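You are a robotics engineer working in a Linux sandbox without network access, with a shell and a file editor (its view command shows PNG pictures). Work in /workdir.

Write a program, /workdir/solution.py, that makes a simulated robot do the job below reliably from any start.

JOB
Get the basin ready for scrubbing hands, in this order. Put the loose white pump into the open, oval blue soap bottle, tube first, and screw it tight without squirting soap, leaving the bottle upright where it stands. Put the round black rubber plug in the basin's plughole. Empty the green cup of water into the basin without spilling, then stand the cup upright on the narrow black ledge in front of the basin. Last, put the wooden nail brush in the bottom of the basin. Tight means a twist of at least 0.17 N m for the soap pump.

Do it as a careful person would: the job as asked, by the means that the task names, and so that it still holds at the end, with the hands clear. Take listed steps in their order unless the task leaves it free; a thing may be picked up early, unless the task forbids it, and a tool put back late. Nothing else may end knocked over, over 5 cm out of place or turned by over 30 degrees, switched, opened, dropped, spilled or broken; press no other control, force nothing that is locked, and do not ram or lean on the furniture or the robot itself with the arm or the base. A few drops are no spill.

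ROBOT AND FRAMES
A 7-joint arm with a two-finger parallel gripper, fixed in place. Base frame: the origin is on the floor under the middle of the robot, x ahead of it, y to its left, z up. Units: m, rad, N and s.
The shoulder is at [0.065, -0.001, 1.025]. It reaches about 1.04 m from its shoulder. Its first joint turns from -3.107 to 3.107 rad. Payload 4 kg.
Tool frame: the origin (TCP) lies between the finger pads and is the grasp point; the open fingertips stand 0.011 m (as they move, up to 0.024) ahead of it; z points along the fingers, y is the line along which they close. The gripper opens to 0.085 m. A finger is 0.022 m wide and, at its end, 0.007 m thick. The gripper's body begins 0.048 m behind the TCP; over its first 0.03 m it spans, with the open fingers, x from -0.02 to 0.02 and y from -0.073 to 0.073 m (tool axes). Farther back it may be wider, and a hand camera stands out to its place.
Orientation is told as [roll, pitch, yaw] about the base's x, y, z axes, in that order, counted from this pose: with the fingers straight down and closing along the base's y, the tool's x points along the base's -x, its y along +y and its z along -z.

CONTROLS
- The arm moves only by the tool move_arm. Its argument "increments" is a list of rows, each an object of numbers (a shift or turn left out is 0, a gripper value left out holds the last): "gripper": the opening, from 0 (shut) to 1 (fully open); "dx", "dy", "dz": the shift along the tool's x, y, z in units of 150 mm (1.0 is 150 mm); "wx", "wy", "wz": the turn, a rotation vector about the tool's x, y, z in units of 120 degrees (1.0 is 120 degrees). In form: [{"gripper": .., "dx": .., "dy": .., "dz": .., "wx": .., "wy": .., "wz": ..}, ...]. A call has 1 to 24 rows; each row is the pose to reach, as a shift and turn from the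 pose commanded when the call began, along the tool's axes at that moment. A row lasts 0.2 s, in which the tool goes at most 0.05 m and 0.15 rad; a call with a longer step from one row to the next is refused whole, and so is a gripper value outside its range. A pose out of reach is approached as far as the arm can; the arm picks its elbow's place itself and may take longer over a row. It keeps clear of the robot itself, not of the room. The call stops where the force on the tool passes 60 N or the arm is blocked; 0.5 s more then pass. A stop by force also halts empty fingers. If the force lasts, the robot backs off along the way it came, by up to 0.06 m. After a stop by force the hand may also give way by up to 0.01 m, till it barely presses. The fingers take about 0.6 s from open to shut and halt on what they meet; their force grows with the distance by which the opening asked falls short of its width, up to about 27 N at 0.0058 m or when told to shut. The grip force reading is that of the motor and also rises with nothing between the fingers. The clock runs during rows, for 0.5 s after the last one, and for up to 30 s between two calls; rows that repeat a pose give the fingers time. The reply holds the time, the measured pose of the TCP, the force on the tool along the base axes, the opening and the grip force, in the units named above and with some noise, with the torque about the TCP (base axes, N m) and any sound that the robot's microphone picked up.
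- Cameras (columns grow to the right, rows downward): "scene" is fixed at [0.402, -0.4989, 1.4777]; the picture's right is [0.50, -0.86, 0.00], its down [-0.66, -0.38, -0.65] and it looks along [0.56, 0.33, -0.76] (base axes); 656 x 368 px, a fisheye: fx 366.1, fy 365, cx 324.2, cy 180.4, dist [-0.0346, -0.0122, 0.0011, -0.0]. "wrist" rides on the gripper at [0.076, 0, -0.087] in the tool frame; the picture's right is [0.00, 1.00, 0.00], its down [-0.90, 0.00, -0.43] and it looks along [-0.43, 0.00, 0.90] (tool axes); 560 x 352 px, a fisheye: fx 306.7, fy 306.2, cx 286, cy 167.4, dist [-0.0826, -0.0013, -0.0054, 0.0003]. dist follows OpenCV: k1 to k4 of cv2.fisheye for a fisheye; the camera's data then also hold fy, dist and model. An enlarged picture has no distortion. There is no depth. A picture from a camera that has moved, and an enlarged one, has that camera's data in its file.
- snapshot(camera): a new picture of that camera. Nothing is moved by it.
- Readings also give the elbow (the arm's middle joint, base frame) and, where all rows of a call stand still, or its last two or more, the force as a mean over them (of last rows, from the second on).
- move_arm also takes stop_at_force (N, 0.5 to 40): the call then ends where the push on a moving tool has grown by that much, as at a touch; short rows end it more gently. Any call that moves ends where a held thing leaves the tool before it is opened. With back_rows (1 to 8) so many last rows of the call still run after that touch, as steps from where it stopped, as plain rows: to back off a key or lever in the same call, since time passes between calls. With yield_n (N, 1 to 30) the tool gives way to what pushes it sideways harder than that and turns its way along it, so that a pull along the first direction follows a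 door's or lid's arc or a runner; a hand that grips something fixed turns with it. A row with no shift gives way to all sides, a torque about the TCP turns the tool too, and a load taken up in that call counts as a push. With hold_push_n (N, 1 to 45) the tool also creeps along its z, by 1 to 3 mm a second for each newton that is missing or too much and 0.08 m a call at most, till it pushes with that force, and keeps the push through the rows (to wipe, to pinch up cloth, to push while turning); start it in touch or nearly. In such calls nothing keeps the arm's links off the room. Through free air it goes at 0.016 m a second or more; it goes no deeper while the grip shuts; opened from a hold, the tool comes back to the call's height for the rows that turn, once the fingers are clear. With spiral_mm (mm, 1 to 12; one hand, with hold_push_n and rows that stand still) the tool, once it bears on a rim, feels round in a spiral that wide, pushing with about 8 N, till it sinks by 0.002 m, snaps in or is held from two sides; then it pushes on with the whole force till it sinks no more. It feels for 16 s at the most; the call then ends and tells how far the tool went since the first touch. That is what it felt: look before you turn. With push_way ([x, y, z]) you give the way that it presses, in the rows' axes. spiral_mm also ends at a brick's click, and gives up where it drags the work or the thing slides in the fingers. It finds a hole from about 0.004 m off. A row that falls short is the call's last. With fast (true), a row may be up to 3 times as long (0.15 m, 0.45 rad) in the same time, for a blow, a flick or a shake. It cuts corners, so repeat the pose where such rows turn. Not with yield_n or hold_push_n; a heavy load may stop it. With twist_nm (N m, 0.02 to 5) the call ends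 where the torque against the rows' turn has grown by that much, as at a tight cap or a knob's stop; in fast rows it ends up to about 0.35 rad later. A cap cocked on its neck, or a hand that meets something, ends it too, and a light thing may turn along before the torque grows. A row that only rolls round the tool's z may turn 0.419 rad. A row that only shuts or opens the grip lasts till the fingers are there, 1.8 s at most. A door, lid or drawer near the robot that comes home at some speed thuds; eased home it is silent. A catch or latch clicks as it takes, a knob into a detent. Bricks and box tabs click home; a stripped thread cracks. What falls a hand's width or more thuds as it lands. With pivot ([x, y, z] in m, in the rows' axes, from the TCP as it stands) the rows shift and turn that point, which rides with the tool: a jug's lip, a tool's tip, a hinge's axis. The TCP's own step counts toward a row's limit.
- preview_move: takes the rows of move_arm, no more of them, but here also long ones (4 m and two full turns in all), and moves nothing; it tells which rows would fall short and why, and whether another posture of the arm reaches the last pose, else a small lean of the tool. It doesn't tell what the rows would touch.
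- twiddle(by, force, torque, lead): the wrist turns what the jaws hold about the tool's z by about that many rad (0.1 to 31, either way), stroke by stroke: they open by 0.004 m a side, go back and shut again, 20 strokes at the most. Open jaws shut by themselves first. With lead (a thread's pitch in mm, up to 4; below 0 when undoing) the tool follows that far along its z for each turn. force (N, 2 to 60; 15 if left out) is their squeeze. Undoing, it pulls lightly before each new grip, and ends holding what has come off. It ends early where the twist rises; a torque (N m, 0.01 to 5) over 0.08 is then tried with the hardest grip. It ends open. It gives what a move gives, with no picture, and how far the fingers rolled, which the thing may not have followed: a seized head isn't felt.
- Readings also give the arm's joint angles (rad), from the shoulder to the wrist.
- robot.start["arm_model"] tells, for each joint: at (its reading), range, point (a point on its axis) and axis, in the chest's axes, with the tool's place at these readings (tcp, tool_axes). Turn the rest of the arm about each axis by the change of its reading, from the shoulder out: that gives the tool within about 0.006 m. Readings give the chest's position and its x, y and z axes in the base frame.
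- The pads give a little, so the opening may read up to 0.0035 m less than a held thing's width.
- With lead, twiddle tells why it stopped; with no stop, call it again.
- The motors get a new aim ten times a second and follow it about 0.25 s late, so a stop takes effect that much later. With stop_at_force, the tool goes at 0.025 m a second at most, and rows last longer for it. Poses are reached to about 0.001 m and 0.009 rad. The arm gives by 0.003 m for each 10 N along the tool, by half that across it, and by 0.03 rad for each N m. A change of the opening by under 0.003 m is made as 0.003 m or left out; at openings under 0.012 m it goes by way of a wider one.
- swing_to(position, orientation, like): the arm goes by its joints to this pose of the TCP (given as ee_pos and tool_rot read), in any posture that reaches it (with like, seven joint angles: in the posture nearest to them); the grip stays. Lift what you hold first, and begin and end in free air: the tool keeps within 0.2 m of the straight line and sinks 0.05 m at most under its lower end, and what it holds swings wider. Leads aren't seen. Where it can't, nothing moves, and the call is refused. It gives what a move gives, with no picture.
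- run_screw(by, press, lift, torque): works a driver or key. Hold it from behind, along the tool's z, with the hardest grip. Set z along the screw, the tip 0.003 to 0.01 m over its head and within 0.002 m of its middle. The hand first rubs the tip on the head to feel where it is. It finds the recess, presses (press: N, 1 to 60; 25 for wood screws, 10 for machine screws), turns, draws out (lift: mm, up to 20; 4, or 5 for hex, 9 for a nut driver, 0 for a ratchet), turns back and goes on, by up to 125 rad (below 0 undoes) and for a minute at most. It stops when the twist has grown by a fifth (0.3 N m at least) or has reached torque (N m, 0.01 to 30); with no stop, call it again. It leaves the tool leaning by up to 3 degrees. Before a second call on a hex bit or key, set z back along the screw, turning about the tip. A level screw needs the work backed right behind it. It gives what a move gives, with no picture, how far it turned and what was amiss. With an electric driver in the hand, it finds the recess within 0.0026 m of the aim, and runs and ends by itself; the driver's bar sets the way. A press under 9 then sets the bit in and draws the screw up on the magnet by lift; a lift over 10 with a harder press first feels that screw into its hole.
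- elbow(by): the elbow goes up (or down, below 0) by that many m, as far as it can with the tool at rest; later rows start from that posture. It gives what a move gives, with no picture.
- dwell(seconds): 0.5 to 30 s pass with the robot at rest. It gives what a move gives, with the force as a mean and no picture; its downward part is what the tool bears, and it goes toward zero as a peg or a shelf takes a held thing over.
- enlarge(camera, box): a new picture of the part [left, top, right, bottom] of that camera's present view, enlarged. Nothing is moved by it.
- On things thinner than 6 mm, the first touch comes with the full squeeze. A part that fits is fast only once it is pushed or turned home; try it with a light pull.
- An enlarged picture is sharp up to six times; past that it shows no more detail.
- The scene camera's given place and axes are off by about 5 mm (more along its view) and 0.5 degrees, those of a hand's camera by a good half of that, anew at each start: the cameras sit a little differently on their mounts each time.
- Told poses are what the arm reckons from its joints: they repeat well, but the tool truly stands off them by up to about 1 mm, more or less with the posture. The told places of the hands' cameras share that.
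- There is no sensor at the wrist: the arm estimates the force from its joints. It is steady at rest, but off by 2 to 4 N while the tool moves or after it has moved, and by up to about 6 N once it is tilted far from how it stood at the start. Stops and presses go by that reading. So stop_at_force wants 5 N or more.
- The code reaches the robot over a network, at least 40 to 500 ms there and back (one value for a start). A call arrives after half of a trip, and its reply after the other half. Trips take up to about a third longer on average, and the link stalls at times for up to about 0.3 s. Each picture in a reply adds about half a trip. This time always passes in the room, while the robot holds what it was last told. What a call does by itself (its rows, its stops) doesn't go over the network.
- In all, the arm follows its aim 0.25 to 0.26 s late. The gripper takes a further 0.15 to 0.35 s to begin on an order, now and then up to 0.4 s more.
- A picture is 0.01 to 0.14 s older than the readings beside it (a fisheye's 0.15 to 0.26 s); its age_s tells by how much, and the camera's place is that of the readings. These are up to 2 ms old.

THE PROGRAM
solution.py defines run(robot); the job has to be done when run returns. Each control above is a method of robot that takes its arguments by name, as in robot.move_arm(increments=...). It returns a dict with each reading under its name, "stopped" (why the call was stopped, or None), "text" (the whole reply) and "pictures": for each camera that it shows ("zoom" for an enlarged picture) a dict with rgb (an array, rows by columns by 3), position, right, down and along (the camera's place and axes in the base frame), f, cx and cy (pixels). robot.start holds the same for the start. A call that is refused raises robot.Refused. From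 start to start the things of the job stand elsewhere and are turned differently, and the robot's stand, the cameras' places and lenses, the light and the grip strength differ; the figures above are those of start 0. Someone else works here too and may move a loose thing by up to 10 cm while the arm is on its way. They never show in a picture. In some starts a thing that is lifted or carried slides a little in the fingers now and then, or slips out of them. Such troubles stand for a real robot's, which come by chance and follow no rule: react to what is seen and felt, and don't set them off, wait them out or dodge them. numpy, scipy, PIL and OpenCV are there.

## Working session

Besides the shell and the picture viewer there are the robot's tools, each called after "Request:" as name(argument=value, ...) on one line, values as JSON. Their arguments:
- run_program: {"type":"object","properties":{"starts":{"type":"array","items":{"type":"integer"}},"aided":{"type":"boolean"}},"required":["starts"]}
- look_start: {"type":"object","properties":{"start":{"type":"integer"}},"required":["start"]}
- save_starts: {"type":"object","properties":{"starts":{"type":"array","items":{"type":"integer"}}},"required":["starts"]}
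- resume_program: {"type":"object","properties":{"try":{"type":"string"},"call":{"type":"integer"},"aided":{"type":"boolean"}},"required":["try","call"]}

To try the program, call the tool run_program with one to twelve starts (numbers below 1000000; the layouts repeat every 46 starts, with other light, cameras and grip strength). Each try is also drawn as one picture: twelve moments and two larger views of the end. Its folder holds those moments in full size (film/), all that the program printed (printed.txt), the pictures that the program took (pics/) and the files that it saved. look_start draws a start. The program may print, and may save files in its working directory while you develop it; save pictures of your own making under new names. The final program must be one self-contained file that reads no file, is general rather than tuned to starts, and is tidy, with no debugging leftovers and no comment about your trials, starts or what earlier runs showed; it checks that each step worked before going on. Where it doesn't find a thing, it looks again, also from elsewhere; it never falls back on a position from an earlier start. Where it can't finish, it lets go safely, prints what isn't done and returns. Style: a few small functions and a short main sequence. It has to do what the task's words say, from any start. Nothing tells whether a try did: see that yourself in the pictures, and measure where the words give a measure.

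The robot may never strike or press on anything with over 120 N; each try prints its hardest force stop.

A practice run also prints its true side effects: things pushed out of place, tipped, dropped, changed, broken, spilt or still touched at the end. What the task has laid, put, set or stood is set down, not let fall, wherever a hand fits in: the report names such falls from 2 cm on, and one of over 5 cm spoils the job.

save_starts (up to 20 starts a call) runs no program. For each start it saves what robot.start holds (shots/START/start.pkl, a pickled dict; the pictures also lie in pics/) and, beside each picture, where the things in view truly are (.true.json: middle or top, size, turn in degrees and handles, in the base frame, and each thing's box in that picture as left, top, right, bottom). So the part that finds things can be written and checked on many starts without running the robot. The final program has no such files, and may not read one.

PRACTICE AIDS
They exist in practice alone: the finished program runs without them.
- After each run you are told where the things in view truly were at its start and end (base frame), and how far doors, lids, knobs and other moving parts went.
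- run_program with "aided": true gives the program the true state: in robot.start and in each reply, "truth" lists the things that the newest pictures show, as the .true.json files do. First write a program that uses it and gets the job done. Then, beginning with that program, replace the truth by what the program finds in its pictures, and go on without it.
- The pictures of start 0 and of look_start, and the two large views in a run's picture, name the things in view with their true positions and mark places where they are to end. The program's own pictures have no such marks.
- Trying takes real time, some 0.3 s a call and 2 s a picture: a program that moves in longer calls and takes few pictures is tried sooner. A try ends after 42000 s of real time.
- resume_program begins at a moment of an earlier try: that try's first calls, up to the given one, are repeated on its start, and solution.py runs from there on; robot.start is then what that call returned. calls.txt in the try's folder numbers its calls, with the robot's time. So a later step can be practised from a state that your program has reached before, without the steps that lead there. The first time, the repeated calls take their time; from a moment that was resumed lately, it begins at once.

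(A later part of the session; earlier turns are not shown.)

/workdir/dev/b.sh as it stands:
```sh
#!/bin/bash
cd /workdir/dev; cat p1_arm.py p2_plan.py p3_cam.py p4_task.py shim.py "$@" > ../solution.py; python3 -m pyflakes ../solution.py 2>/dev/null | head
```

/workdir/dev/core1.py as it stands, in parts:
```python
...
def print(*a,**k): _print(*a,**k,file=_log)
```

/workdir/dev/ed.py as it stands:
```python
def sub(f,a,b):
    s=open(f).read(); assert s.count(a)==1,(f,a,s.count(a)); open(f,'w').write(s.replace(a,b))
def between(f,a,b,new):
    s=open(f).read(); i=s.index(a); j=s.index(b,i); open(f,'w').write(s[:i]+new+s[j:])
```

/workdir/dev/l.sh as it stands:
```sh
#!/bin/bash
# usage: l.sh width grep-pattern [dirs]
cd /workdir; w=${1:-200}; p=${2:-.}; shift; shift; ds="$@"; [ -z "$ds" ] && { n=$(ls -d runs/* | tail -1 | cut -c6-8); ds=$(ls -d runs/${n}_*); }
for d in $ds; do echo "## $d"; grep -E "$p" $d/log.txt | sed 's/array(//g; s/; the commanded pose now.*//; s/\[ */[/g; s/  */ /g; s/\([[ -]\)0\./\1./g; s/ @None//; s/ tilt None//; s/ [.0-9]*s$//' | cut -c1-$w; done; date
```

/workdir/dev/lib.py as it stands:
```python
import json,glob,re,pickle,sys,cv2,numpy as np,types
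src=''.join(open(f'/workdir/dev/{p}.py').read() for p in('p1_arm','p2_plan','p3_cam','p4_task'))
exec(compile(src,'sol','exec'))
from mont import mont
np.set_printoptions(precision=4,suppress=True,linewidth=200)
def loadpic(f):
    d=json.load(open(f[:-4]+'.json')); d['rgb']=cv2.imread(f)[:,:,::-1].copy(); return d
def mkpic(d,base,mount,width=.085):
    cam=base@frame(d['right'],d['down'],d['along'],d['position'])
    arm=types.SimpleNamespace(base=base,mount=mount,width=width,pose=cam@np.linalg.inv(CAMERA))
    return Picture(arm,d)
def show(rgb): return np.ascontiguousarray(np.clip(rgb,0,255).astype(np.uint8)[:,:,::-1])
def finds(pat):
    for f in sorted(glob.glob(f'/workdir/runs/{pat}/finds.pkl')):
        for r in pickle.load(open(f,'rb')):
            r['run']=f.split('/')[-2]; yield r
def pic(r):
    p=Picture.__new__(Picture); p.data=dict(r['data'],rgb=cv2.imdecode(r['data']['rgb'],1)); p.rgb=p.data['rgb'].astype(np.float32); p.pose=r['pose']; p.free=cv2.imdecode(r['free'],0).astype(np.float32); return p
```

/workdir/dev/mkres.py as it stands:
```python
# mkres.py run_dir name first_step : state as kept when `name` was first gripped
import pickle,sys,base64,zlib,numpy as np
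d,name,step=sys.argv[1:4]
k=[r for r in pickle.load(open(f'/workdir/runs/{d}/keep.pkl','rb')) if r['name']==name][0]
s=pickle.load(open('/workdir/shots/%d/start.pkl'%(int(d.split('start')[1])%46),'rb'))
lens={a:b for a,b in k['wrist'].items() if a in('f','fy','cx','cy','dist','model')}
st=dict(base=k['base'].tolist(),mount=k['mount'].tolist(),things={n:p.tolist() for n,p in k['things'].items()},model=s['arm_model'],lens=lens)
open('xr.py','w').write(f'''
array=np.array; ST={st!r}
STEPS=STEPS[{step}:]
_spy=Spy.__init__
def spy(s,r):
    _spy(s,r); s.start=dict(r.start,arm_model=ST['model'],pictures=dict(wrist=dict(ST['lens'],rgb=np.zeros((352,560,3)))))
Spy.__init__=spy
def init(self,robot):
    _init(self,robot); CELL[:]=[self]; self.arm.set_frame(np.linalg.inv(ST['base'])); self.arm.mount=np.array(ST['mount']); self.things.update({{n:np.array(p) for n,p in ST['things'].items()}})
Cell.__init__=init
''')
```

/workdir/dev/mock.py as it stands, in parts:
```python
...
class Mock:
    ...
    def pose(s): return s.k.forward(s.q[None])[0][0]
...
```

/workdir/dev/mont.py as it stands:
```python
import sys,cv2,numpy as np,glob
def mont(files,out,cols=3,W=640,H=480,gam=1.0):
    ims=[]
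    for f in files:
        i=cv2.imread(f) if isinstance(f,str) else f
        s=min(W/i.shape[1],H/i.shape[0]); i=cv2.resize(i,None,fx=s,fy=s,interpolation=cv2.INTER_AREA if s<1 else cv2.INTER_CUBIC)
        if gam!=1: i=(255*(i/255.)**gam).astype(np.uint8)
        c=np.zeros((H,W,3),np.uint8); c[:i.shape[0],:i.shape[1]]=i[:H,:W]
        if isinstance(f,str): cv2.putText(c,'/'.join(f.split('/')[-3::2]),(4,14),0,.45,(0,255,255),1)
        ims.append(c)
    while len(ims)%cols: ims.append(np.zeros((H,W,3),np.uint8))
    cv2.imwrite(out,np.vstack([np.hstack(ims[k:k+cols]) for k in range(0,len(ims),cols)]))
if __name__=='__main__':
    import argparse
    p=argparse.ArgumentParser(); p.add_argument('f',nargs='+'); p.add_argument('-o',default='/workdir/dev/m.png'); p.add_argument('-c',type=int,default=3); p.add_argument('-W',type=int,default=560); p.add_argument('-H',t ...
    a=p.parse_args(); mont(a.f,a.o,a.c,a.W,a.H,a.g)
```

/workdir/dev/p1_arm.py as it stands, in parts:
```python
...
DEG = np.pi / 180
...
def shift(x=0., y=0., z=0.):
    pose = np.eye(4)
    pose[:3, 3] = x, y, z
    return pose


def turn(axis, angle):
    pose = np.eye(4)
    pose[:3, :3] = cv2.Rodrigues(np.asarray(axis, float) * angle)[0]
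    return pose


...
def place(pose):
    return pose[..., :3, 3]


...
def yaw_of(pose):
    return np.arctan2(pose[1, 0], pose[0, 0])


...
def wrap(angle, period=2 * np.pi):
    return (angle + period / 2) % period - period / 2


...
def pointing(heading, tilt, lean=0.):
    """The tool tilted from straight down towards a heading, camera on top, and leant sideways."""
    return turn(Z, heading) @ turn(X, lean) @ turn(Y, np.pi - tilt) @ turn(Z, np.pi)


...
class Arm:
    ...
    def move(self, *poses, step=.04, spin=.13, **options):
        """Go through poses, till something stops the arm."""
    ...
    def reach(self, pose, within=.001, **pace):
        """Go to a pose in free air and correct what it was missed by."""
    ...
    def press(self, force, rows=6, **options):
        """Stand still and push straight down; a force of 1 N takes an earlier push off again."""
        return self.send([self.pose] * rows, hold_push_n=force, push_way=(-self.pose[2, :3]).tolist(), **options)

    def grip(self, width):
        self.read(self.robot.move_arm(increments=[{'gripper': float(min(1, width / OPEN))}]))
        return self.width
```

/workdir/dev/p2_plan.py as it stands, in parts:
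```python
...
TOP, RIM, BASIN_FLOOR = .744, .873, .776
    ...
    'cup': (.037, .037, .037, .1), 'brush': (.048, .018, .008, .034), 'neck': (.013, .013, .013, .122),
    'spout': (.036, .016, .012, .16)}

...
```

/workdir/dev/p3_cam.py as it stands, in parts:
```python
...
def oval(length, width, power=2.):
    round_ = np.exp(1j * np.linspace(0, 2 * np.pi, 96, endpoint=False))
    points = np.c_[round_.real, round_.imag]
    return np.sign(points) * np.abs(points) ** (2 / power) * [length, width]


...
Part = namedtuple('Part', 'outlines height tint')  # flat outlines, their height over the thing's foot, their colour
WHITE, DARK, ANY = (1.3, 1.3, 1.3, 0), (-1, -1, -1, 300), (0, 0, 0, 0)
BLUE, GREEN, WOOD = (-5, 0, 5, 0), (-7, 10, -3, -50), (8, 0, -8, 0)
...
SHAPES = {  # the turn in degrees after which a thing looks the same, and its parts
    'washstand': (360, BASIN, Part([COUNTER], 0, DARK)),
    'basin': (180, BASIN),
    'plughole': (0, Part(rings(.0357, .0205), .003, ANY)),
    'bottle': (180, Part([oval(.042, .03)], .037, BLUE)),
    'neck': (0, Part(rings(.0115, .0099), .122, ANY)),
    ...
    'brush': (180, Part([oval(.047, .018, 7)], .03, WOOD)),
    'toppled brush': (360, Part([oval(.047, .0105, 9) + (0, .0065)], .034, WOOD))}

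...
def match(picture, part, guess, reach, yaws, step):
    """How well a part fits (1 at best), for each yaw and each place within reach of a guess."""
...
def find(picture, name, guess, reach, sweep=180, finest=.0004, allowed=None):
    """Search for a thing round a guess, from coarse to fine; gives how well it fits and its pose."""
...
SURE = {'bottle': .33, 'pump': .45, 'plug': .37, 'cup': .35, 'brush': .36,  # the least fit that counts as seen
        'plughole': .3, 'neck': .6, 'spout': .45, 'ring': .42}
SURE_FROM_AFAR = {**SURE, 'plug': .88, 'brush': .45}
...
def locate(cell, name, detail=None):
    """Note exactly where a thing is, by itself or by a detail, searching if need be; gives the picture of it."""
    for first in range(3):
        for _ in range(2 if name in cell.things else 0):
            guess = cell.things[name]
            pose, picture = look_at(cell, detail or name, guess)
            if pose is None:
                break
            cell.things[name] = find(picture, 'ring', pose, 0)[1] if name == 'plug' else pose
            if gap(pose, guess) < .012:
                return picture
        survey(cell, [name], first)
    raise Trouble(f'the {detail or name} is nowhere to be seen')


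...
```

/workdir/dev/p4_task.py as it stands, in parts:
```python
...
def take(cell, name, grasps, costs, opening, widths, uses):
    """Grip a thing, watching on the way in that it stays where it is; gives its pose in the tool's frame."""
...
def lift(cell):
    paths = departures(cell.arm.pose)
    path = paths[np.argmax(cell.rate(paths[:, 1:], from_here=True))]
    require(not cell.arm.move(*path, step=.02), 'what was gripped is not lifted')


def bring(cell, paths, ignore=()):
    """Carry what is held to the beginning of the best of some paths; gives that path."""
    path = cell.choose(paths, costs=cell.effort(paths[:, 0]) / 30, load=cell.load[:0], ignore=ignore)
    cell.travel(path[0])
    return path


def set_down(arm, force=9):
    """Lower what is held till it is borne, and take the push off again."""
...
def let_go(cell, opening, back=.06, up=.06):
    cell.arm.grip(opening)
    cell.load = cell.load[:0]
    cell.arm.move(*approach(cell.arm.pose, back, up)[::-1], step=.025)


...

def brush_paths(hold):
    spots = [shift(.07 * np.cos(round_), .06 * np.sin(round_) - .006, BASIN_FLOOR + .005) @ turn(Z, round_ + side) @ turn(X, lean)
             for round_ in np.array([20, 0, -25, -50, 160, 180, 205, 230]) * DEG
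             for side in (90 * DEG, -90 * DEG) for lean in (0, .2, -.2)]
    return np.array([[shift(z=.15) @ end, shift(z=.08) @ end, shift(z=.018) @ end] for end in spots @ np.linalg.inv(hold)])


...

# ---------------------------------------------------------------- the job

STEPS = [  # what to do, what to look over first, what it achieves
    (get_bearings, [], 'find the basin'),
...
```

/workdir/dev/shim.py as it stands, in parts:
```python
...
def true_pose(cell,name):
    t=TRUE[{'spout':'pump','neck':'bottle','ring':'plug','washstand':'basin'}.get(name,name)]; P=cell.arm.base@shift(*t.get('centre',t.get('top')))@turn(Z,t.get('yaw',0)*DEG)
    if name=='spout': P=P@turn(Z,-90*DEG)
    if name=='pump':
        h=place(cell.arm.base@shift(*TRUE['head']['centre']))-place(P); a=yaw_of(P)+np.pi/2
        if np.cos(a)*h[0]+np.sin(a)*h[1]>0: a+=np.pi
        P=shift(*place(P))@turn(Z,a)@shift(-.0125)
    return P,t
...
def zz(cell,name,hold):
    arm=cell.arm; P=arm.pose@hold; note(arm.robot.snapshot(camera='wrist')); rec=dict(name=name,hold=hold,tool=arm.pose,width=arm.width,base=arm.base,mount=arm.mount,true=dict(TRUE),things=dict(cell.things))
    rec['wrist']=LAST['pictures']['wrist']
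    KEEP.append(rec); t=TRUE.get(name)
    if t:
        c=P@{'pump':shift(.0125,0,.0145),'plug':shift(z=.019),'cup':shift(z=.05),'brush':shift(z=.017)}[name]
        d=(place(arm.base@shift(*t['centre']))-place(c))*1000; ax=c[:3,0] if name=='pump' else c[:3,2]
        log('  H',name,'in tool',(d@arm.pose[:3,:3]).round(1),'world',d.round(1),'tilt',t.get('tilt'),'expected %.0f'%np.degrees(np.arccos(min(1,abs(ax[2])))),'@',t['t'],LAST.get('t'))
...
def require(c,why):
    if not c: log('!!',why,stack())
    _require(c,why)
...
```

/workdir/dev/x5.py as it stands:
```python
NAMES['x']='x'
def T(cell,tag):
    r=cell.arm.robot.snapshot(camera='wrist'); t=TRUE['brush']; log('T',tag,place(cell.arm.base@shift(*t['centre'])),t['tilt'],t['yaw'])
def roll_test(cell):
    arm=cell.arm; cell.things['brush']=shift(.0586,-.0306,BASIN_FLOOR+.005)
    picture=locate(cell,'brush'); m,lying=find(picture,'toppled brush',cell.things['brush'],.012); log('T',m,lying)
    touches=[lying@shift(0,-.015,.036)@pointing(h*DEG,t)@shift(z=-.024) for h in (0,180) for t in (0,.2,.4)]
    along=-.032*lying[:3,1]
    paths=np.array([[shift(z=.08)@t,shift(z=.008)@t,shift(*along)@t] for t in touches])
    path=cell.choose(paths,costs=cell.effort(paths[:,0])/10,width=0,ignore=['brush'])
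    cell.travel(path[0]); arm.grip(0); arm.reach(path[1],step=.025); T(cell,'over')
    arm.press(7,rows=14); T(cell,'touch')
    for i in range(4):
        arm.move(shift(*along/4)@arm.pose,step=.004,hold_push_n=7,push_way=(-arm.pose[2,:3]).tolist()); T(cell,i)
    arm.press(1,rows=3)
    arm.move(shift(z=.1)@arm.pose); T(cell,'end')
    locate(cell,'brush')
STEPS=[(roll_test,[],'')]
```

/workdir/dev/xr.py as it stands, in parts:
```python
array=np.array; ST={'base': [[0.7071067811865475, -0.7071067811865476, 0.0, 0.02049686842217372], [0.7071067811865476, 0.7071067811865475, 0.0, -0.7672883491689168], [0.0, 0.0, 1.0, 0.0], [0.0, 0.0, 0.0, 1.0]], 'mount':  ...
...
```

```bash
cd /workdir/dev && ./l.sh 200 '^T|roll_test|FAIL|Error|^  f'
```

```text
## runs/040_start200
===== roll_test [.8748 3.094 -2.3396]
 f look_at<locate<roll_test brush .46 [.0568 -.0266] 85 off 4.3 err [-1.1 -1.1] -0 z .799 tilt 93
 f roll_test toppled brush .75 [.0565 -.0246] 85 off 2.1
T .7536764 [[.0915 -.9958 . .0565]
!! there is no clear way choose<roll_test
 f look_at<locate<roll_test brush .47 [.0568 -.0269] 85 off 4.1 err [-1.1 -1.3] -0 z .799 tilt 93
 f roll_test toppled brush .76 [.0562 -.0278] 85 off 1.1
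T .76204723 [[.0915 -.9958 . .0562]
m swing<travel<roll_test 660.7 [.0544 -.0282 .9408] q [.8 1.2 .1 .2 -.1 1.8 -1.7] F [-2. . -.] w .0851 .0 
m grip<roll_test 662.7 [.054 -.0281 .941 ] q [.8 1.2 .1 .2 -.1 1.8 -1.7] F [-1. . .] w .0 21.5 
m reach<roll_test 664.1 [.054 -.0275 .8531] q [.8 1.2 -. .5 . 1.5 -1.7] F [-1. . 1.] w .0 21.0 
T over [.058 -.0255 .799 ] 93 -140.0
m press<roll_test 666.5 [.0539 -.0276 .8433] q [.8 1.2 -. .5 . 1.4 -1.7] F [-2. 1. 2.] w .0 20.8 
T touch [.058 -.0255 .799 ] 93 -140.0
m roll_test 668.0 [.0643 -.0291 .8407] q [.8 1.2 -. .6 . 1.4 -1.7] F [-3. 1. 1.] w .0 21.4 
T 0 [.058 -.0255 .799 ] 93 -140.0
m roll_test 669.5 [.0725 -.0287 .8404] q [.8 1.2 -. .6 . 1.4 -1.6] F [-5. 1. 4.] w .0 21.2 
T 1 [.0622 -.0255 .798 ] 81 -140.0
m roll_test 670.9 [.0822 -.0291 .8406] q [.7 1.1 -. .6 . 1.4 -1.6] F [-5. 2. 6.] w .0 21.2 
T 2 [.0714 -.0262 .799 ] 81 -140.0
m roll_test 672.3 [.0935 -.0295 .8411] q [.7 1.1 -. .6 . 1.4 -1.6] F [-4. -1. 7.] w .0 20.8 
T 3 [.0827 -.0262 .799 ] 82 -140.0
m press<roll_test 673.7 [.0936 -.0308 .8414] q [.7 1.2 -. .6 . 1.4 -1.6] F [-4. 1. 3.] w .0 21.3 
m roll_test 675.0 [.0938 -.0308 .94 ] q [.7 1.2 . .2 -. 1.8 -1.6] F [-2. 1. -1.] w .0 21.2 
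T end [.0792 -.0213 .799 ] 92 -138.0
 f look_at<locate<roll_test brush .40 [.0694 -.0206] -92 off 14.0 err [-9.8 .7] 1 z .799 tilt 92
 f look_at<locate<roll_test brush .39 [.0711 -.0214] -92 off 1.9 err [-8.1 -.1] 1 z .799 tilt 92
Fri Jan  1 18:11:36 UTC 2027
```

```bash
cd /workdir/dev && python3 - <<'E'
from ed import *
sub('x5.py',"touches=[lying@shift(0,.002,.036)@pointing(h,0)@shift(z=-.024) for h in (90*DEG,-90*DEG)]","touches=[lying@shift(0,-.015,.036)@pointing(h*DEG,t)@shift(z=-.024) for h in (0,180) for t in (0,.2,.4)]")
sub('x5.py',"along=-.04*","along=-.032*")
sub('x5.py',"shift(z=.1)@t,shift(z=.012)@t","shift(z=.08)@t,shift(z=.008)@t")
sub('x5.py',"arm.press(5,rows=8);","arm.press(7,rows=14);")
sub('x5.py',"hold_push_n=5)","hold_push_n=7,push_way=(-arm.pose[2,:3]).tolist())")
E
./b.sh xr.py x5.py
```

```text
(no output)
```

Request:
resume_program(try="039_start200", call=379, aided=true)

```text
start 200: the program ran to its end; ended at 672 s after 26 calls; force stops 0; side effects: nail brush tipped; picture: runs/041_start200/film.png
truly, at the start (base frame, m): blue soap bottle middle [0.36, 0.37, 0.805], turned -51.0 degrees; rubber basin plug middle [0.464, 0.245, 0.763], turned 143.0 degrees; plughole top [0.525, 0.55, 0.772], turned -45.0 degrees; plastic cup middle [0.581, -0.065, 0.794], turned 120.0 degrees; white basin middle [0.527, 0.556, 0.808], turned -45.0 degrees; basin ledge top [0.355, 0.383, 0.744], turned -45.0 degrees; nail brush middle [0.269, 0.51, 0.761], turned -78.0 degrees; basin top [0.527, 0.556, 0.78], turned -45.0 degrees
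truly, at the end (base frame, m): blue soap bottle middle [0.352, 0.377, 0.805], turned -59.0 degrees; rubber basin plug middle [0.525, 0.55, 0.791], turned 101.0 degrees; plughole top [0.525, 0.55, 0.772], turned -45.0 degrees; plastic cup middle [0.498, 0.243, 0.794], turned 160.0 degrees; white basin middle [0.527, 0.556, 0.808], turned -45.0 degrees; basin ledge top [0.355, 0.383, 0.744], turned -45.0 degrees; nail brush middle [0.548, 0.508, 0.797], turned -148.0 degrees; basin top [0.527, 0.556, 0.78], turned -45.0 degrees; soap pump head middle [0.351, 0.385, 0.895], slid to -0.0 (shut 0.0, open 0.011); soap pump middle [0.352, 0.377, 0.813], turned -178.0 degrees; tap knob middle [0.603, 0.626, 1.034], turned to 0.0 degrees (shut 0.0, open 90.0)
truly, parts that move: soap pump head slides from 0 (shut) to 11 (open) mm: -0 at the start, -0 to -0 on the way, -0 at the end; tap knob turns from 0 (shut) to 90 (open) degrees: 0 at the start, 0 to 0 on the way, 0 at the end
```

```bash
cd /workdir/dev && ./l.sh 200 '^T|roll_test|FAIL|Error|^  f'
```

```text
## runs/041_start200
===== roll_test [.8748 3.094 -2.3396]
 f look_at<locate<roll_test brush .49 [.0569 -.0266] 85 off 4.4 err [-1.1 -1.1] -0 z .799 tilt 93
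 f roll_test toppled brush .76 [.0565 -.0245] 85 off 2.1
T .7625818 [[.0915 -.9958 . .0565]
m reach<travel<roll_test 647.1 [.0708 -.0303 .9205] q [.9 .9 .2 .9 -.2 1.2 . ] F [-2. -1. 2.] w .0851 .1 
m grip<roll_test 648.7 [.0705 -.0304 .9202] q [.9 .9 .2 .9 -.2 1.2 . ] F [-2. -. 2.] w .0 21.6 
m reach<roll_test 650.1 [.0716 -.0311 .8479] q [.9 .9 .2 1. -.2 1. . ] F [-2. 1. 2.] w .0 21.2 
T over [.058 -.0255 .799 ] 93 -140.0
m press<roll_test 653.8 [.0718 -.0303 .8355] q [.9 1. .2 1. -.2 1. . ] F [-1. . 7.] w .0 21.3 
T touch [.0551 -.0241 .798 ] 81 -140.0
m roll_test 655.2 [.0794 -.031 .8348] q [.9 1. .2 1. -.2 1. . ] F [-2. -. 4.] w .0 20.9 
T 0 [.0601 -.0248 .801 ] 65 -140.0
m roll_test 656.7 [.0873 -.0325 .8281] q [.8 1. .2 1. -.2 .9 .1] F [-3. 1. .] w .0 21.2 
T 1 [.0488 -.0206 .797 ] 82 -148.0
m roll_test 658.1 [.0952 -.0335 .8188] q [.8 1. .2 1.1 -.2 .9 .1] F [-2. 1. 2.] w .0 20.9 
T 2 [.0488 -.0206 .797 ] 82 -148.0
m roll_test 659.7 [.1032 -.0337 .8137] q [.8 1. .2 1.1 -.2 .9 .1] F [-2. 1. 2.] w .0 21.0 
T 3 [.0488 -.0206 .797 ] 82 -148.0
m press<roll_test 661.1 [.1033 -.0337 .8137] q [.8 1. .2 1.1 -.2 .9 .1] F [-2. 1. 2.] w .0 20.6 
m roll_test 662.3 [.1043 -.0341 .9141] q [.8 .9 .2 .9 -.2 1.1 .1] F [-1. 1. .] w .0 21.0 
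T end [.0488 -.0206 .797 ] 82 -148.0
 f look_at<locate<roll_test brush .42 [.0499 -.0213] 77 off 8.8 err [1.1 -.7] 0 z .797 tilt 82
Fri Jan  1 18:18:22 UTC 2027
```

```bash
cd /workdir/dev && cp p4_task.py /tmp/p4_before_topple.py && python3 - <<'E'
from ed import *
between('p4_task.py','def brush_paths(hold):','\n\n# ---------------------------------------------------------------- the job','''ON_BRISTLES = [turn(X, lean) for lean in (0, .2, -.2)]
ON_EDGE = [shift(y=.0155) @ turn(X, roll * DEG) @ shift(0, .017, -.0025) for roll in (62, 56)]


def brush_paths(hold, rests, sweep=0.):
    """Ways down to the floor beside the plug with the brush in one of some attitudes, and sideways away from it."""
    spots = [shift(.07 * np.cos(way), .06 * np.sin(way) - .006, BASIN_FLOOR + .005) @ turn(Z, way + side * DEG)
             for way in np.array([20, 0, -25, -50, 160, 180, 205, 230]) * DEG for side in (90, -90)]
    stops = [shift(z=.15), shift(z=.08), shift(z=.018), shift(0, -sweep, .018)]
    return np.array([[spot @ stop @ rest @ np.linalg.inv(hold) for stop in stops] for spot in spots for rest in rests])


def brush_grasps(depth, skews, leans):
    """Grasps across the brush with the fingertips so far below its top, and their costs."""
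    options = list(product((0, 180), skews, (0, 15, -15, 30, -30, 45, 60), leans, (0, .02, -.02)))
    grasps = [shift(along, 0, .0345 - depth + abs(lean) / 5000) @ turn(X, lean * DEG)
              @ pointing((side + skew) * DEG, tilt * DEG) @ shift(z=-.0225) for side, skew, tilt, lean, along in options]
    return np.array(grasps), np.abs(options) @ [0, .01, .003, .01, 8]


def locate_brush(cell):
    """Note where the brush is; gives its pose if it lies on its side."""
    picture = locate(cell, 'brush')
    upright, _ = find(picture, 'brush', cell.things['brush'], .002)
    toppled, pose = find(picture, 'toppled brush', cell.things['brush'], .012)
    return pose if toppled > upright + .08 else None


def put_brush(cell):
    arm, toppled = cell.arm, locate_brush(cell)
    if toppled is None:
        name, rests, sweep, grasps = 'brush', ON_BRISTLES, 0, brush_grasps(.023, (0, 15, -15), (0, 12, -12, 24, -24, 34, -34))
    else:
        name, rests, sweep, grasps = 'toppled brush', ON_EDGE, .03, brush_grasps(.012, [0], (-8, -16, -24))
        cell.things[name] = toppled
        del cell.things['brush']
    hold = take(cell, name, *grasps, .052, (.03, .047), [lambda hold: brush_paths(hold, rests, sweep)])
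    zz(cell, 'brush', hold)
    lift(cell)
    _, _, low, aside = bring(cell, brush_paths(hold, rests, sweep))
    arm.reach(low, step=.025)
    zz(cell, 'brush', hold)
    set_down(arm)
    zz(cell, 'brush', hold)
    cell.things['brush'] = shift(*(arm.pose @ hold)[:2, 3], BASIN_FLOOR + .005)
    if sweep:
        arm.grip(arm.width + .008)
        zz(cell, 'brush', hold)
        arm.move(aside @ np.linalg.inv(low) @ arm.pose, step=.008, stop_at_force=10)
        zz(cell, 'brush', hold)
    let_go(cell, arm.width if sweep else .052, back=0, up=.15)
    require(locate_brush(cell) is None, 'the brush lies on its side')
    require((np.abs(cell.things['brush'][:2, 3]) < (.11, .075)).all(), 'the brush does not lie in the bottom of the basin')
''')
sub('p2_plan.py',"'spout': (.036, .016, .012, .16)}","'spout': (.036, .016, .012, .16), 'toppled brush': (.048, .017, .003, .036)}")
sub('p3_cam.py',"'plughole': .3, 'neck'","'toppled brush': .45, 'plughole': .3, 'neck'")
sub('shim.py',"'ring':'plug',","'ring':'plug','toppled brush':'brush',")
E
python3 mkres.py 037_start200 brush 5 && ./b.sh xr.py
```

```text
(no output)
```

Request:
resume_program(try="037_start200", call=351, aided=true)

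```text
start 200: the program ran to its end; ended at 812 s after 124 calls; force stops 0; side effects: nail brush tipped; nail brush was dropped, not set down; nail brush was let fall 9 cm into its place; picture: runs/042_start200/film.png
truly, at the start (base frame, m): blue soap bottle middle [0.36, 0.37, 0.805], turned -51.0 degrees; rubber basin plug middle [0.464, 0.245, 0.763], turned 143.0 degrees; plughole top [0.525, 0.55, 0.772], turned -45.0 degrees; plastic cup middle [0.581, -0.065, 0.794], turned 120.0 degrees; white basin middle [0.527, 0.556, 0.808], turned -45.0 degrees; basin ledge top [0.355, 0.383, 0.744], turned -45.0 degrees; nail brush middle [0.269, 0.51, 0.761], turned -78.0 degrees; basin top [0.527, 0.556, 0.78], turned -45.0 degrees
truly, at the end (base frame, m): blue soap bottle middle [0.352, 0.377, 0.805], turned -59.0 degrees; rubber basin plug middle [0.525, 0.55, 0.791], turned 101.0 degrees; plughole top [0.525, 0.55, 0.772], turned -45.0 degrees; plastic cup middle [0.498, 0.243, 0.794], turned 160.0 degrees; white basin middle [0.527, 0.556, 0.808], turned -45.0 degrees; basin ledge top [0.355, 0.383, 0.744], turned -45.0 degrees; nail brush middle [0.198, 0.46, 0.761], turned -149.0 degrees; basin top [0.527, 0.556, 0.78], turned -45.0 degrees; soap pump head middle [0.351, 0.385, 0.895], slid to -0.0 (shut 0.0, open 0.011); soap pump middle [0.352, 0.377, 0.813], turned -178.0 degrees; tap knob middle [0.603, 0.626, 1.034], turned to 0.0 degrees (shut 0.0, open 90.0)
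truly, parts that move: soap pump head slides from 0 (shut) to 11 (open) mm: -0 at the start, -0 to -0 on the way, -0 at the end; tap knob turns from 0 (shut) to 90 (open) degrees: 0 at the start, 0 to 0 on the way, 0 at the end; spare pump head slides from 0 (shut) to 11 (open) mm: -0 at the start, -0 to -0 on the way, -0 at the end
put_brush: the toppled brush is nowhere to be seen
put_brush: there is no way to take the brush
put_brush: there is no way to take the brush
put_brush: there is no way to take the brush
Not done: put the brush in the basin
```

```bash
cd /workdir/dev && ./l.sh 170 '^  H|^m [a-z_<]*put_br|FAIL|Error|^  f|!!' | grep -v 'look_at<loc'
```

```text
## runs/042_start200
 f survey brush .58 [-.1648 -.3 ] 78 off 314.9 err [-3.5 2.7] 1 z .762 tilt 90
 f locate_brush<put_brush brush .49 [-.1618 -.3032] 77 off .0 err [-.6 -.4] 0 z .762 tilt 90
 f locate_brush<put_brush toppled brush .65 [-.1632 -.3044] 77 off 1.8 err [-1.9 -1.7] -180 z .762 tilt 90
m reach<travel<take<put_brus 616.4 [-.1642 -.3039 .9101] q [1.1 .5 -.1 1.7 -.1 .9 2.5] F [-2. . -.] w .0848 .1 
m grip<take<put_brush 617.8 [-.1641 -.3039 .9101] q [1.1 .5 -.1 1.7 -.1 .9 2.5] F [-2. . -.] w .0521 .0 
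 f still_there<take<put_brush toppled brush .82 [-.1751 -.3041] -102 off 2.3 err [-13.9 -1.3] 1 z .762 tilt 90
m take<put_brush 621.1 [-.1638 -.3046 .8489] q [1.1 .6 -.1 1.8 -.1 .7 2.5] F [-2. 1. 3.] w .0521 .0 
 f still_there<take<put_brush toppled brush .81 [-.1751 -.3041] -102 off 2.3 err [-13.9 -1.3] 1 z .762 tilt 90
m take<put_brush 623.1 [-.1694 -.3034 .8204] q [1.1 .6 -.1 1.8 -.1 .6 2.5] F [-1. 1. 2.] w .0521 .0 
 f still_there<take<put_brush toppled brush .83 [-.1761 -.3039] -102 off 2.0 err [-14.9 -1.1] 1 z .762 tilt 90
m take<put_brush 625.6 [-.172 -.3017 .7962] q [1.1 .7 -.1 1.8 -.1 .6 2.6] F [-1. 1. 2.] w .0521 .4 ["stopped in row 2: the force on the tool changed by as much as was ask
m grip<take<put_brush 626.4 [-.172 -.3017 .7961] q [1.1 .7 -.1 1.8 -.1 .6 2.6] F [-1. 1. 2.] w .0521 .3 
m take<put_brush 628.2 [-.1637 -.3048 .91 ] q [1.1 .5 -.1 1.7 -.1 .9 2.5] F [-2. -. 1.] w .0521 .2 
 f survey<locate<take<put_bru toppled brush .79 [-.1753 -.2978] -102 off 325.5 err [-11.2 4.9] 1 z .761 tilt 77
m reach<travel<take<put_brus 652.4 [-.0793 -.3059 .9703] q [.8 .3 . 1.9 -.6 .9 1.6] F [-3. . .] w .0848 .0 
m swing<travel<take<put_brus 656.4 [-.0803 -.3005 .97 ] q [1. .4 . 1.7 -.1 1. 2.7] F [-1. -1. 1.] w .0848 .0 
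m reach<travel<take<put_brus 657.8 [-.1679 -.3017 .9102] q [1.2 .5 -. 1.7 -.1 .9 2.6] F [-2. 1. 1.] w .0848 .1 
m grip<take<put_brush 659.0 [-.1679 -.3016 .9102] q [1.2 .5 -. 1.7 -.1 .9 2.6] F [-2. 1. 1.] w .0521 .0 
 f still_there<take<put_brush toppled brush .75 [-.1763 -.303 ] -104 off 5.8 err [-12.2 -.3] -0 z .761 tilt 77
m take<put_brush 662.4 [-.1679 -.3006 .8492] q [1.2 .6 -. 1.8 -.1 .7 2.6] F [-2. 1. 3.] w .0521 .0 
 f still_there<take<put_brush toppled brush .82 [-.1765 -.304 ] -104 off 6.5 err [-12.4 -1.3] -0 z .761 tilt 77
m take<put_brush 664.5 [-.1728 -.3 .8205] q [1.2 .6 -.1 1.8 -.1 .6 2.6] F [-1. 1. 1.] w .0521 .0 
 f still_there<take<put_brush toppled brush .84 [-.1763 -.303 ] -104 off 5.8 err [-12.2 -.3] -0 z .761 tilt 77
m take<put_brush 666.9 [-.1751 -.2981 .7967] q [1.2 .7 -. 1.8 -.1 .6 2.6] F [-3. 2. 3.] w .0521 .2 ["stopped in row 2: the force on the tool changed by as much as was ask
m grip<take<put_brush 667.8 [-.1749 -.298 .7967] q [1.2 .7 -. 1.8 -.1 .6 2.6] F [-2. 2. 3.] w .0521 .2 
m take<put_brush 669.6 [-.1682 -.3016 .9096] q [1.2 .5 -. 1.7 -.1 .9 2.6] F [-1. 1. -2.] w .0521 .1 
m reach<travel<take<put_brus 675.5 [-.1697 -.2989 .9068] q [1.1 .7 -.1 1.4 -.2 1.2 2.7] F [-1. 2. -1.] w .0848 .1 
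m grip<take<put_brush 676.7 [-.1695 -.2978 .9068] q [1.1 .7 -.1 1.4 -.2 1.2 2.7] F [-1. -. 1.] w .0521 .1 
 f still_there<take<put_brush toppled brush .74 [-.1763 -.3015] -104 off 5.1 err [-12.2 1.2] -0 z .761 tilt 77
m take<put_brush 680.0 [-.168 -.2999 .8469] q [1.1 .7 -.1 1.5 -.2 1. 2.7] F [-2. 1. 2.] w .0521 .0 
 f still_there<take<put_brush toppled brush .82 [-.1763 -.3015] -104 off 5.1 err [-12.2 1.2] -0 z .761 tilt 77
m take<put_brush 682.1 [-.1748 -.3048 .8186] q [1.1 .8 -.1 1.6 -.2 1. 2.7] F [-1. 1. 2.] w .0521 .1 
 f still_there<take<put_brush toppled brush .86 [-.1763 -.3015] -104 off 5.1 err [-12.2 1.2] -0 z .761 tilt 77
m take<put_brush 684.4 [-.1783 -.3099 .7993] q [1.1 .8 -.1 1.6 -.2 .9 2.7] F [-2. . 3.] w .0521 .1 ["stopped in row 2: the force on the tool changed by as much as was ask
m grip<take<put_brush 685.2 [-.1782 -.3098 .7993] q [1.1 .8 -.1 1.6 -.2 .9 2.7] F [-2. . 2.] w .0521 .3 
m take<put_brush 687.1 [-.1677 -.298 .9061] q [1.1 .7 -.1 1.5 -.2 1.2 2.7] F [-2. . -1.] w .0521 .1 
 f survey<locate<take<put_bru toppled brush .78 [-.1753 -.2978] -102 off 325.5 err [-10.5 4.2] 2 z .761 tilt 77
 f survey<locate<take<put_bru toppled brush .39 [.396 -.556] 0 off 347.9 err [560.8 -254. ] 104 z .761 tilt 77
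 f survey<locate<take<put_bru toppled brush .84 [-.1773 -.2978] -102 off 327.5 err [-12.5 4.2] 2 z .761 tilt 77
 f survey<locate<take<put_bru toppled brush .84 [-.1773 -.2978] -102 off 327.5 err [-12.5 4.2] 2 z .761 tilt 77
 f survey brush .64 [-.1668 -.3 ] 78 off 316.9 err [-2. 2.] 2 z .761 tilt 77
 f locate_brush<put_brush brush .58 [-.1654 -.3026] 77 off .0 err [-.7 -.6] 1 z .761 tilt 77
 f locate_brush<put_brush toppled brush .50 [-.177 -.3009] -104 off 11.7 err [-12.3 1.1] 0 z .761 tilt 77
!! there is no way to take the brush plan_grasp<take<put_brush
 f survey brush .64 [-.1668 -.3 ] 78 off 316.9 err [-2. 2.] 2 z .761 tilt 77
 f locate_brush<put_brush brush .59 [-.1657 -.3026] 77 off .0 err [-.9 -.5] 1 z .761 tilt 77
 f locate_brush<put_brush toppled brush .55 [-.1664 -.3034] 77 off 1.1 err [-1.6 -1.4] -179 z .761 tilt 77
!! there is no way to take the brush plan_grasp<take<put_brush
 f survey brush .55 [-.1648 -.3 ] 78 off 314.9 err [-. 2.] 2 z .761 tilt 77
 f locate_brush<put_brush brush .59 [-.1654 -.3024] 77 off .0 err [-.6 -.4] 1 z .761 tilt 77
 f locate_brush<put_brush toppled brush .54 [-.1661 -.3032] 77 off 1.1 err [-1.3 -1.2] -179 z .761 tilt 77
!! there is no way to take the brush plan_grasp<take<put_brush
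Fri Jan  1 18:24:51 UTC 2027
```

```bash
cd /workdir/dev && python3 - <<'E'
from ed import *
sub('p3_cam.py',"""    'toppled brush': (360, Part([oval(.047, .0105, 9) + (0, .0065)], .034, WOOD))}""","""    'back': (360, Part([oval(.047, .0105, 9) + (0, .0075)], .032, WOOD))}
POINTERS = {'plug': 'ring', 'brush': 'back'}  # details that tell how a thing is turned""")
sub('p3_cam.py',"find(picture, 'ring', pose, 0)[1] if name == 'plug' else pose","find(picture, POINTERS[name], pose, 0)[1] if name in POINTERS else pose")
sub('p2_plan.py',", 'toppled brush': (.048, .017, .003, .036)}","}")
sub('p3_cam.py',"'toppled brush': .45, ","")
sub('shim.py',"'toppled brush':'brush',","'back':'brush',")
E
cat > t42.py <<'E'
from lib import *
rows=[]
for r in finds('0[34][0-9]*'):
    f=r['finds'][0]
    if not r['where'].startswith('look_at') or 'brush' not in f['name'] or f['true'] is None: continue
    p=pic(r); m0,B=find(p,'brush',shift(*place(f['guess'])),.03,finest=.0002)
    m,P=find(p,'back',B,0); a=find(p,'back',P,.001,sweep=0)[0]; b=find(p,'back',P@turn(Z,np.pi),.001,sweep=0)[0]
    rows.append((a-b,r['run'],r['where'][-9:],'z %.3f'%f['true'][2,3],'whole %.2f err %.1f'%(m0,np.hypot(*(place(B)-place(f['true']))[:2])*1000),'%.2f %.2f %.2f'%(m,a,b),'dyaw %.0f'%(wrap(yaw_of(P)-yaw_of(B),np.pi)/DEG),'yaw %.0f'%(yaw_of(P)/DEG)))
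rows.sort()
for i,r in enumerate(rows):
    if i%3==0 or .1<r[0]<.42: print('%.2f'%r[0],*r[1:])
E
python3 t42.py
```

```text
-0.06 040_start200 roll_test z 0.799 whole 0.40 err 9.8 0.24 0.31 0.37 dyaw 8 yaw -85
-0.04 040_start200 roll_test z 0.799 whole 0.39 err 8.1 0.24 0.28 0.32 dyaw -12 yaw -104
-0.02 030_start201 ke<put_br z 0.761 whole 0.79 err 2.4 0.48 0.49 0.51 dyaw 0 yaw 158
-0.02 034_start200 ke<put_br z 0.761 whole 0.84 err 1.7 0.53 0.54 0.56 dyaw 0 yaw -46
-0.01 030_start204 put_brush z 0.798 whole 0.85 err 1.3 0.54 0.54 0.55 dyaw 0 yaw -88
-0.00 034_start213 ke<put_br z 0.761 whole 0.79 err 0.3 0.55 0.57 0.57 dyaw 0 yaw -84
0.00 037_start200 ke<put_br z 0.761 whole 0.83 err 0.8 0.51 0.52 0.52 dyaw 0 yaw 147
0.01 034_start215 put_brush z 0.798 whole 0.89 err 1.7 0.58 0.58 0.57 dyaw 0 yaw -64
0.01 030_start205 ke<put_br z 0.761 whole 0.87 err 1.1 0.58 0.60 0.58 dyaw 0 yaw -28
0.02 030_start205 ke<put_br z 0.761 whole 0.83 err 1.1 0.56 0.58 0.56 dyaw 0 yaw 152
0.03 030_start205 ke<put_br z 0.761 whole 0.84 err 1.1 0.56 0.58 0.55 dyaw 0 yaw 152
0.05 037_start212 put_brush z 0.798 whole 0.81 err 1.7 0.55 0.55 0.50 dyaw 0 yaw 135
0.06 034_start200 put_brush z 0.798 whole 0.83 err 0.6 0.53 0.55 0.49 dyaw 0 yaw 152
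0.08 034_start213 ke<put_br z 0.761 whole 0.49 err 19.0 0.37 0.45 0.37 dyaw 0 yaw -85
0.09 030_start202 put_brush z 0.797 whole 0.93 err 0.1 0.62 0.64 0.55 dyaw 0 yaw -63
0.11 030_start202 put_brush z 0.797 whole 0.91 err 0.1 0.64 0.65 0.54 dyaw 0 yaw -64
0.13 037_start201 put_brush z 0.798 whole 0.85 err 0.9 0.61 0.61 0.48 dyaw -0 yaw -134
0.26 042_start200 ke<put_br z 0.761 whole 0.52 err 1.8 0.46 0.48 0.22 dyaw 0 yaw 77
0.26 042_start200 ke<put_br z 0.761 whole 0.52 err 2.0 0.53 0.45 0.19 dyaw -1 yaw 76
0.36 042_start200 ke<put_br z 0.761 whole 0.54 err 1.7 0.51 0.49 0.13 dyaw 0 yaw 77
0.36 042_start200 ke<put_br z 0.761 whole 0.52 err 1.1 0.49 0.52 0.16 dyaw 0 yaw 77
0.37 042_start200 cate_brus z 0.761 whole 0.52 err 0.9 0.52 0.52 0.15 dyaw 0 yaw 77
0.38 042_start200 cate_brus z 0.761 whole 0.52 err 1.1 0.51 0.53 0.15 dyaw 0 yaw 77
0.38 042_start200 ke<put_br z 0.761 whole 0.53 err 1.1 0.51 0.53 0.15 dyaw 0 yaw 77
0.38 042_start200 ke<put_br z 0.761 whole 0.52 err 2.1 0.51 0.53 0.15 dyaw 0 yaw 77
0.38 042_start200 ke<put_br z 0.761 whole 0.53 err 2.3 0.53 0.54 0.15 dyaw -1 yaw 76
0.39 042_start200 ke<put_br z 0.761 whole 0.54 err 2.0 0.56 0.56 0.17 dyaw 0 yaw 77
0.40 042_start200 cate_brus z 0.761 whole 0.52 err 0.7 0.49 0.53 0.13 dyaw 0 yaw 77
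0.52 037_start200 ke<put_br z 0.762 whole 0.42 err 1.3 0.62 0.64 0.12 dyaw 0 yaw 77
0.54 042_start200 ke<put_br z 0.762 whole 0.42 err 0.8 0.64 0.68 0.15 dyaw 0 yaw 77
0.54 042_start200 cate_brus z 0.762 whole 0.43 err 0.7 0.65 0.69 0.14 dyaw 0 yaw 77
0.56 042_start200 ke<put_br z 0.762 whole 0.43 err 1.3 0.64 0.65 0.08 dyaw 0 yaw 77
0.59 037_start200 ke<put_br z 0.762 whole 0.41 err 1.3 0.66 0.67 0.08 dyaw 0 yaw 77
0.62 034_start201 ke<put_br z 0.762 whole 0.47 err 1.4 0.73 0.73 0.12 dyaw 0 yaw 6
0.64 041_start200 roll_test z 0.797 whole 0.42 err 1.4 0.73 0.76 0.11 dyaw 0 yaw 77
```

```bash
cd /workdir/dev && cat > t42.py <<'E'
from lib import *
SHAPES['side']=(360, Part([oval(.047, .0105, 9) + (0, .0075)], .032, WOOD), Part([oval(.002,.005,20)+(x,-.0105) for x in np.linspace(-.035,.035,10)],.03,ANY))
rows=[]
for r in finds('0[34][0-9]*'):
    f=r['finds'][0]
    if not r['where'].startswith('look_at') or 'brush' not in f['name'] or f['true'] is None: continue
    p=pic(r); m0,B=find(p,'brush',shift(*place(f['guess'])),.03,finest=.0002)
    m,P=find(p,'side',B,.014); c=match(p,SHAPES['side'][2],P,np.array([0,0]),[0],.0005).max()
    rows.append((m-m0,r['run'],r['where'][-9:],'z %.3f'%f['true'][2,3],'whole %.2f err %.1f'%(m0,np.hypot(*(place(B)-place(f['true']))[:2])*1000),'side %.2f err %.1f comb %.2f'%(m,np.hypot(*(place(P)-place(f['true']))[:2])*1000,c),'yaw %.0f'%(yaw_of(P)/DEG)))
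rows.sort()
for i,r in enumerate(rows):
    if i%5==0 or -.33<r[0]<-.02: print('%.2f'%r[0],*r[1:])
E
python3 t42.py
```

```text
-0.67 030_start202 put_brush z 0.797 whole 0.93 err 0.1 side 0.26 err 15.0 comb -0.07 yaw -64
-0.59 030_start204 put_brush z 0.798 whole 0.85 err 1.3 side 0.26 err 14.7 comb -0.01 yaw 92
-0.57 034_start216 ke<put_br z 0.761 whole 0.83 err 0.7 side 0.26 err 14.6 comb 0.00 yaw 9
-0.56 034_start214 ke<put_br z 0.761 whole 0.83 err 2.7 side 0.26 err 15.7 comb -0.01 yaw 152
-0.55 030_start205 ke<put_br z 0.761 whole 0.83 err 1.1 side 0.28 err 14.4 comb 0.02 yaw -28
-0.53 030_start201 ke<put_br z 0.761 whole 0.78 err 2.1 side 0.25 err 12.3 comb -0.01 yaw 160
-0.51 034_start213 ke<put_br z 0.761 whole 0.77 err 0.4 side 0.26 err 13.5 comb 0.00 yaw -86
-0.48 037_start213 ke<put_br z 0.761 whole 0.76 err 0.4 side 0.28 err 14.5 comb -0.00 yaw -95
-0.34 034_start214 put_brush z 0.797 whole 0.61 err 0.7 side 0.26 err 14.5 comb 0.13 yaw -150
-0.31 042_start200 ke<put_br z 0.761 whole 0.54 err 2.0 side 0.23 err 13.8 comb 0.06 yaw -105
-0.30 042_start200 ke<put_br z 0.761 whole 0.54 err 1.7 side 0.23 err 13.9 comb 0.06 yaw -104
-0.29 042_start200 ke<put_br z 0.761 whole 0.52 err 2.1 side 0.23 err 14.4 comb 0.10 yaw -104
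-0.28 042_start200 ke<put_br z 0.761 whole 0.53 err 2.3 side 0.25 err 17.1 comb -0.03 yaw -104
-0.27 042_start200 ke<put_br z 0.761 whole 0.52 err 1.8 side 0.25 err 13.5 comb 0.04 yaw -104
-0.27 042_start200 ke<put_br z 0.761 whole 0.52 err 2.0 side 0.25 err 13.7 comb 0.04 yaw -103
-0.24 034_start213 ke<put_br z 0.761 whole 0.49 err 19.0 side 0.25 err 15.5 comb -0.01 yaw 95
-0.14 034_start201 put_brush z 0.799 whole 0.48 err 1.4 side 0.34 err 14.0 comb -0.03 yaw 116
-0.14 039_start200 put_brush z 0.799 whole 0.51 err 1.9 side 0.37 err 16.2 comb -0.09 yaw -98
-0.12 040_start200 roll_test z 0.799 whole 0.40 err 9.8 side 0.28 err 16.0 comb -0.21 yaw -92
-0.12 041_start200 roll_test z 0.799 whole 0.48 err 1.6 side 0.36 err 15.9 comb -0.08 yaw -95
-0.12 037_start200 ke<put_br z 0.762 whole 0.43 err 0.9 side 0.31 err 15.7 comb -0.03 yaw -103
-0.11 037_start200 ke<put_br z 0.762 whole 0.43 err 1.2 side 0.32 err 15.8 comb -0.02 yaw -103
-0.11 040_start200 roll_test z 0.799 whole 0.47 err 1.8 side 0.35 err 15.9 comb -0.09 yaw -95
-0.11 030_start201 ke<put_br z 0.761 whole 0.33 err 38.0 side 0.22 err 24.7 comb 0.02 yaw -21
-0.11 040_start200 roll_test z 0.799 whole 0.47 err 1.8 side 0.36 err 15.9 comb -0.08 yaw -95
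-0.11 037_start200 ke<put_br z 0.762 whole 0.42 err 1.3 side 0.31 err 16.1 comb -0.03 yaw -103
-0.11 037_start200 ke<put_br z 0.762 whole 0.43 err 0.7 side 0.32 err 16.0 comb -0.02 yaw -103
-0.10 042_start200 ke<put_br z 0.762 whole 0.42 err 0.8 side 0.32 err 15.9 comb -0.03 yaw -103
-0.10 042_start200 cate_brus z 0.762 whole 0.43 err 0.7 side 0.33 err 15.9 comb -0.03 yaw -103
-0.10 037_start200 ke<put_br z 0.762 whole 0.42 err 1.2 side 0.32 err 15.9 comb -0.02 yaw -103
-0.10 037_start200 ke<put_br z 0.762 whole 0.42 err 1.0 side 0.32 err 16.0 comb -0.02 yaw -103
-0.10 039_start200 ke<put_br z 0.762 whole 0.43 err 0.7 side 0.33 err 15.9 comb -0.03 yaw -103
-0.09 037_start200 ke<put_br z 0.762 whole 0.41 err 1.3 side 0.32 err 16.0 comb -0.00 yaw -103
-0.09 037_start200 ke<put_br z 0.762 whole 0.41 err 1.3 side 0.32 err 16.2 comb -0.01 yaw -103
-0.09 042_start200 ke<put_br z 0.762 whole 0.43 err 1.3 side 0.34 err 15.8 comb 0.04 yaw -103
-0.08 037_start200 ke<put_br z 0.762 whole 0.40 err 0.5 side 0.32 err 15.7 comb -0.02 yaw -103
-0.08 041_start200 roll_test z 0.797 whole 0.42 err 1.4 side 0.35 err 14.1 comb -0.04 yaw -103
-0.07 042_start200 cate_brus z 0.761 whole 0.52 err 0.9 side 0.45 err 1.3 comb 0.46 yaw 77
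-0.07 042_start200 ke<put_br z 0.761 whole 0.53 err 1.1 side 0.46 err 1.3 comb 0.46 yaw 77
-0.06 042_start200 ke<put_br z 0.761 whole 0.52 err 0.7 side 0.47 err 1.6 comb 0.46 yaw 77
-0.04 042_start200 cate_brus z 0.761 whole 0.52 err 0.7 side 0.48 err 1.6 comb 0.50 yaw 77
-0.04 042_start200 cate_brus z 0.761 whole 0.52 err 1.1 side 0.48 err 2.8 comb 0.48 yaw 77
-0.03 042_start200 ke<put_br z 0.761 whole 0.52 err 1.1 side 0.49 err 2.8 comb 0.51 yaw 77
0.05 034_start201 ke<put_br z 0.762 whole 0.47 err 1.4 side 0.52 err 2.7 comb 0.43 yaw 6
```

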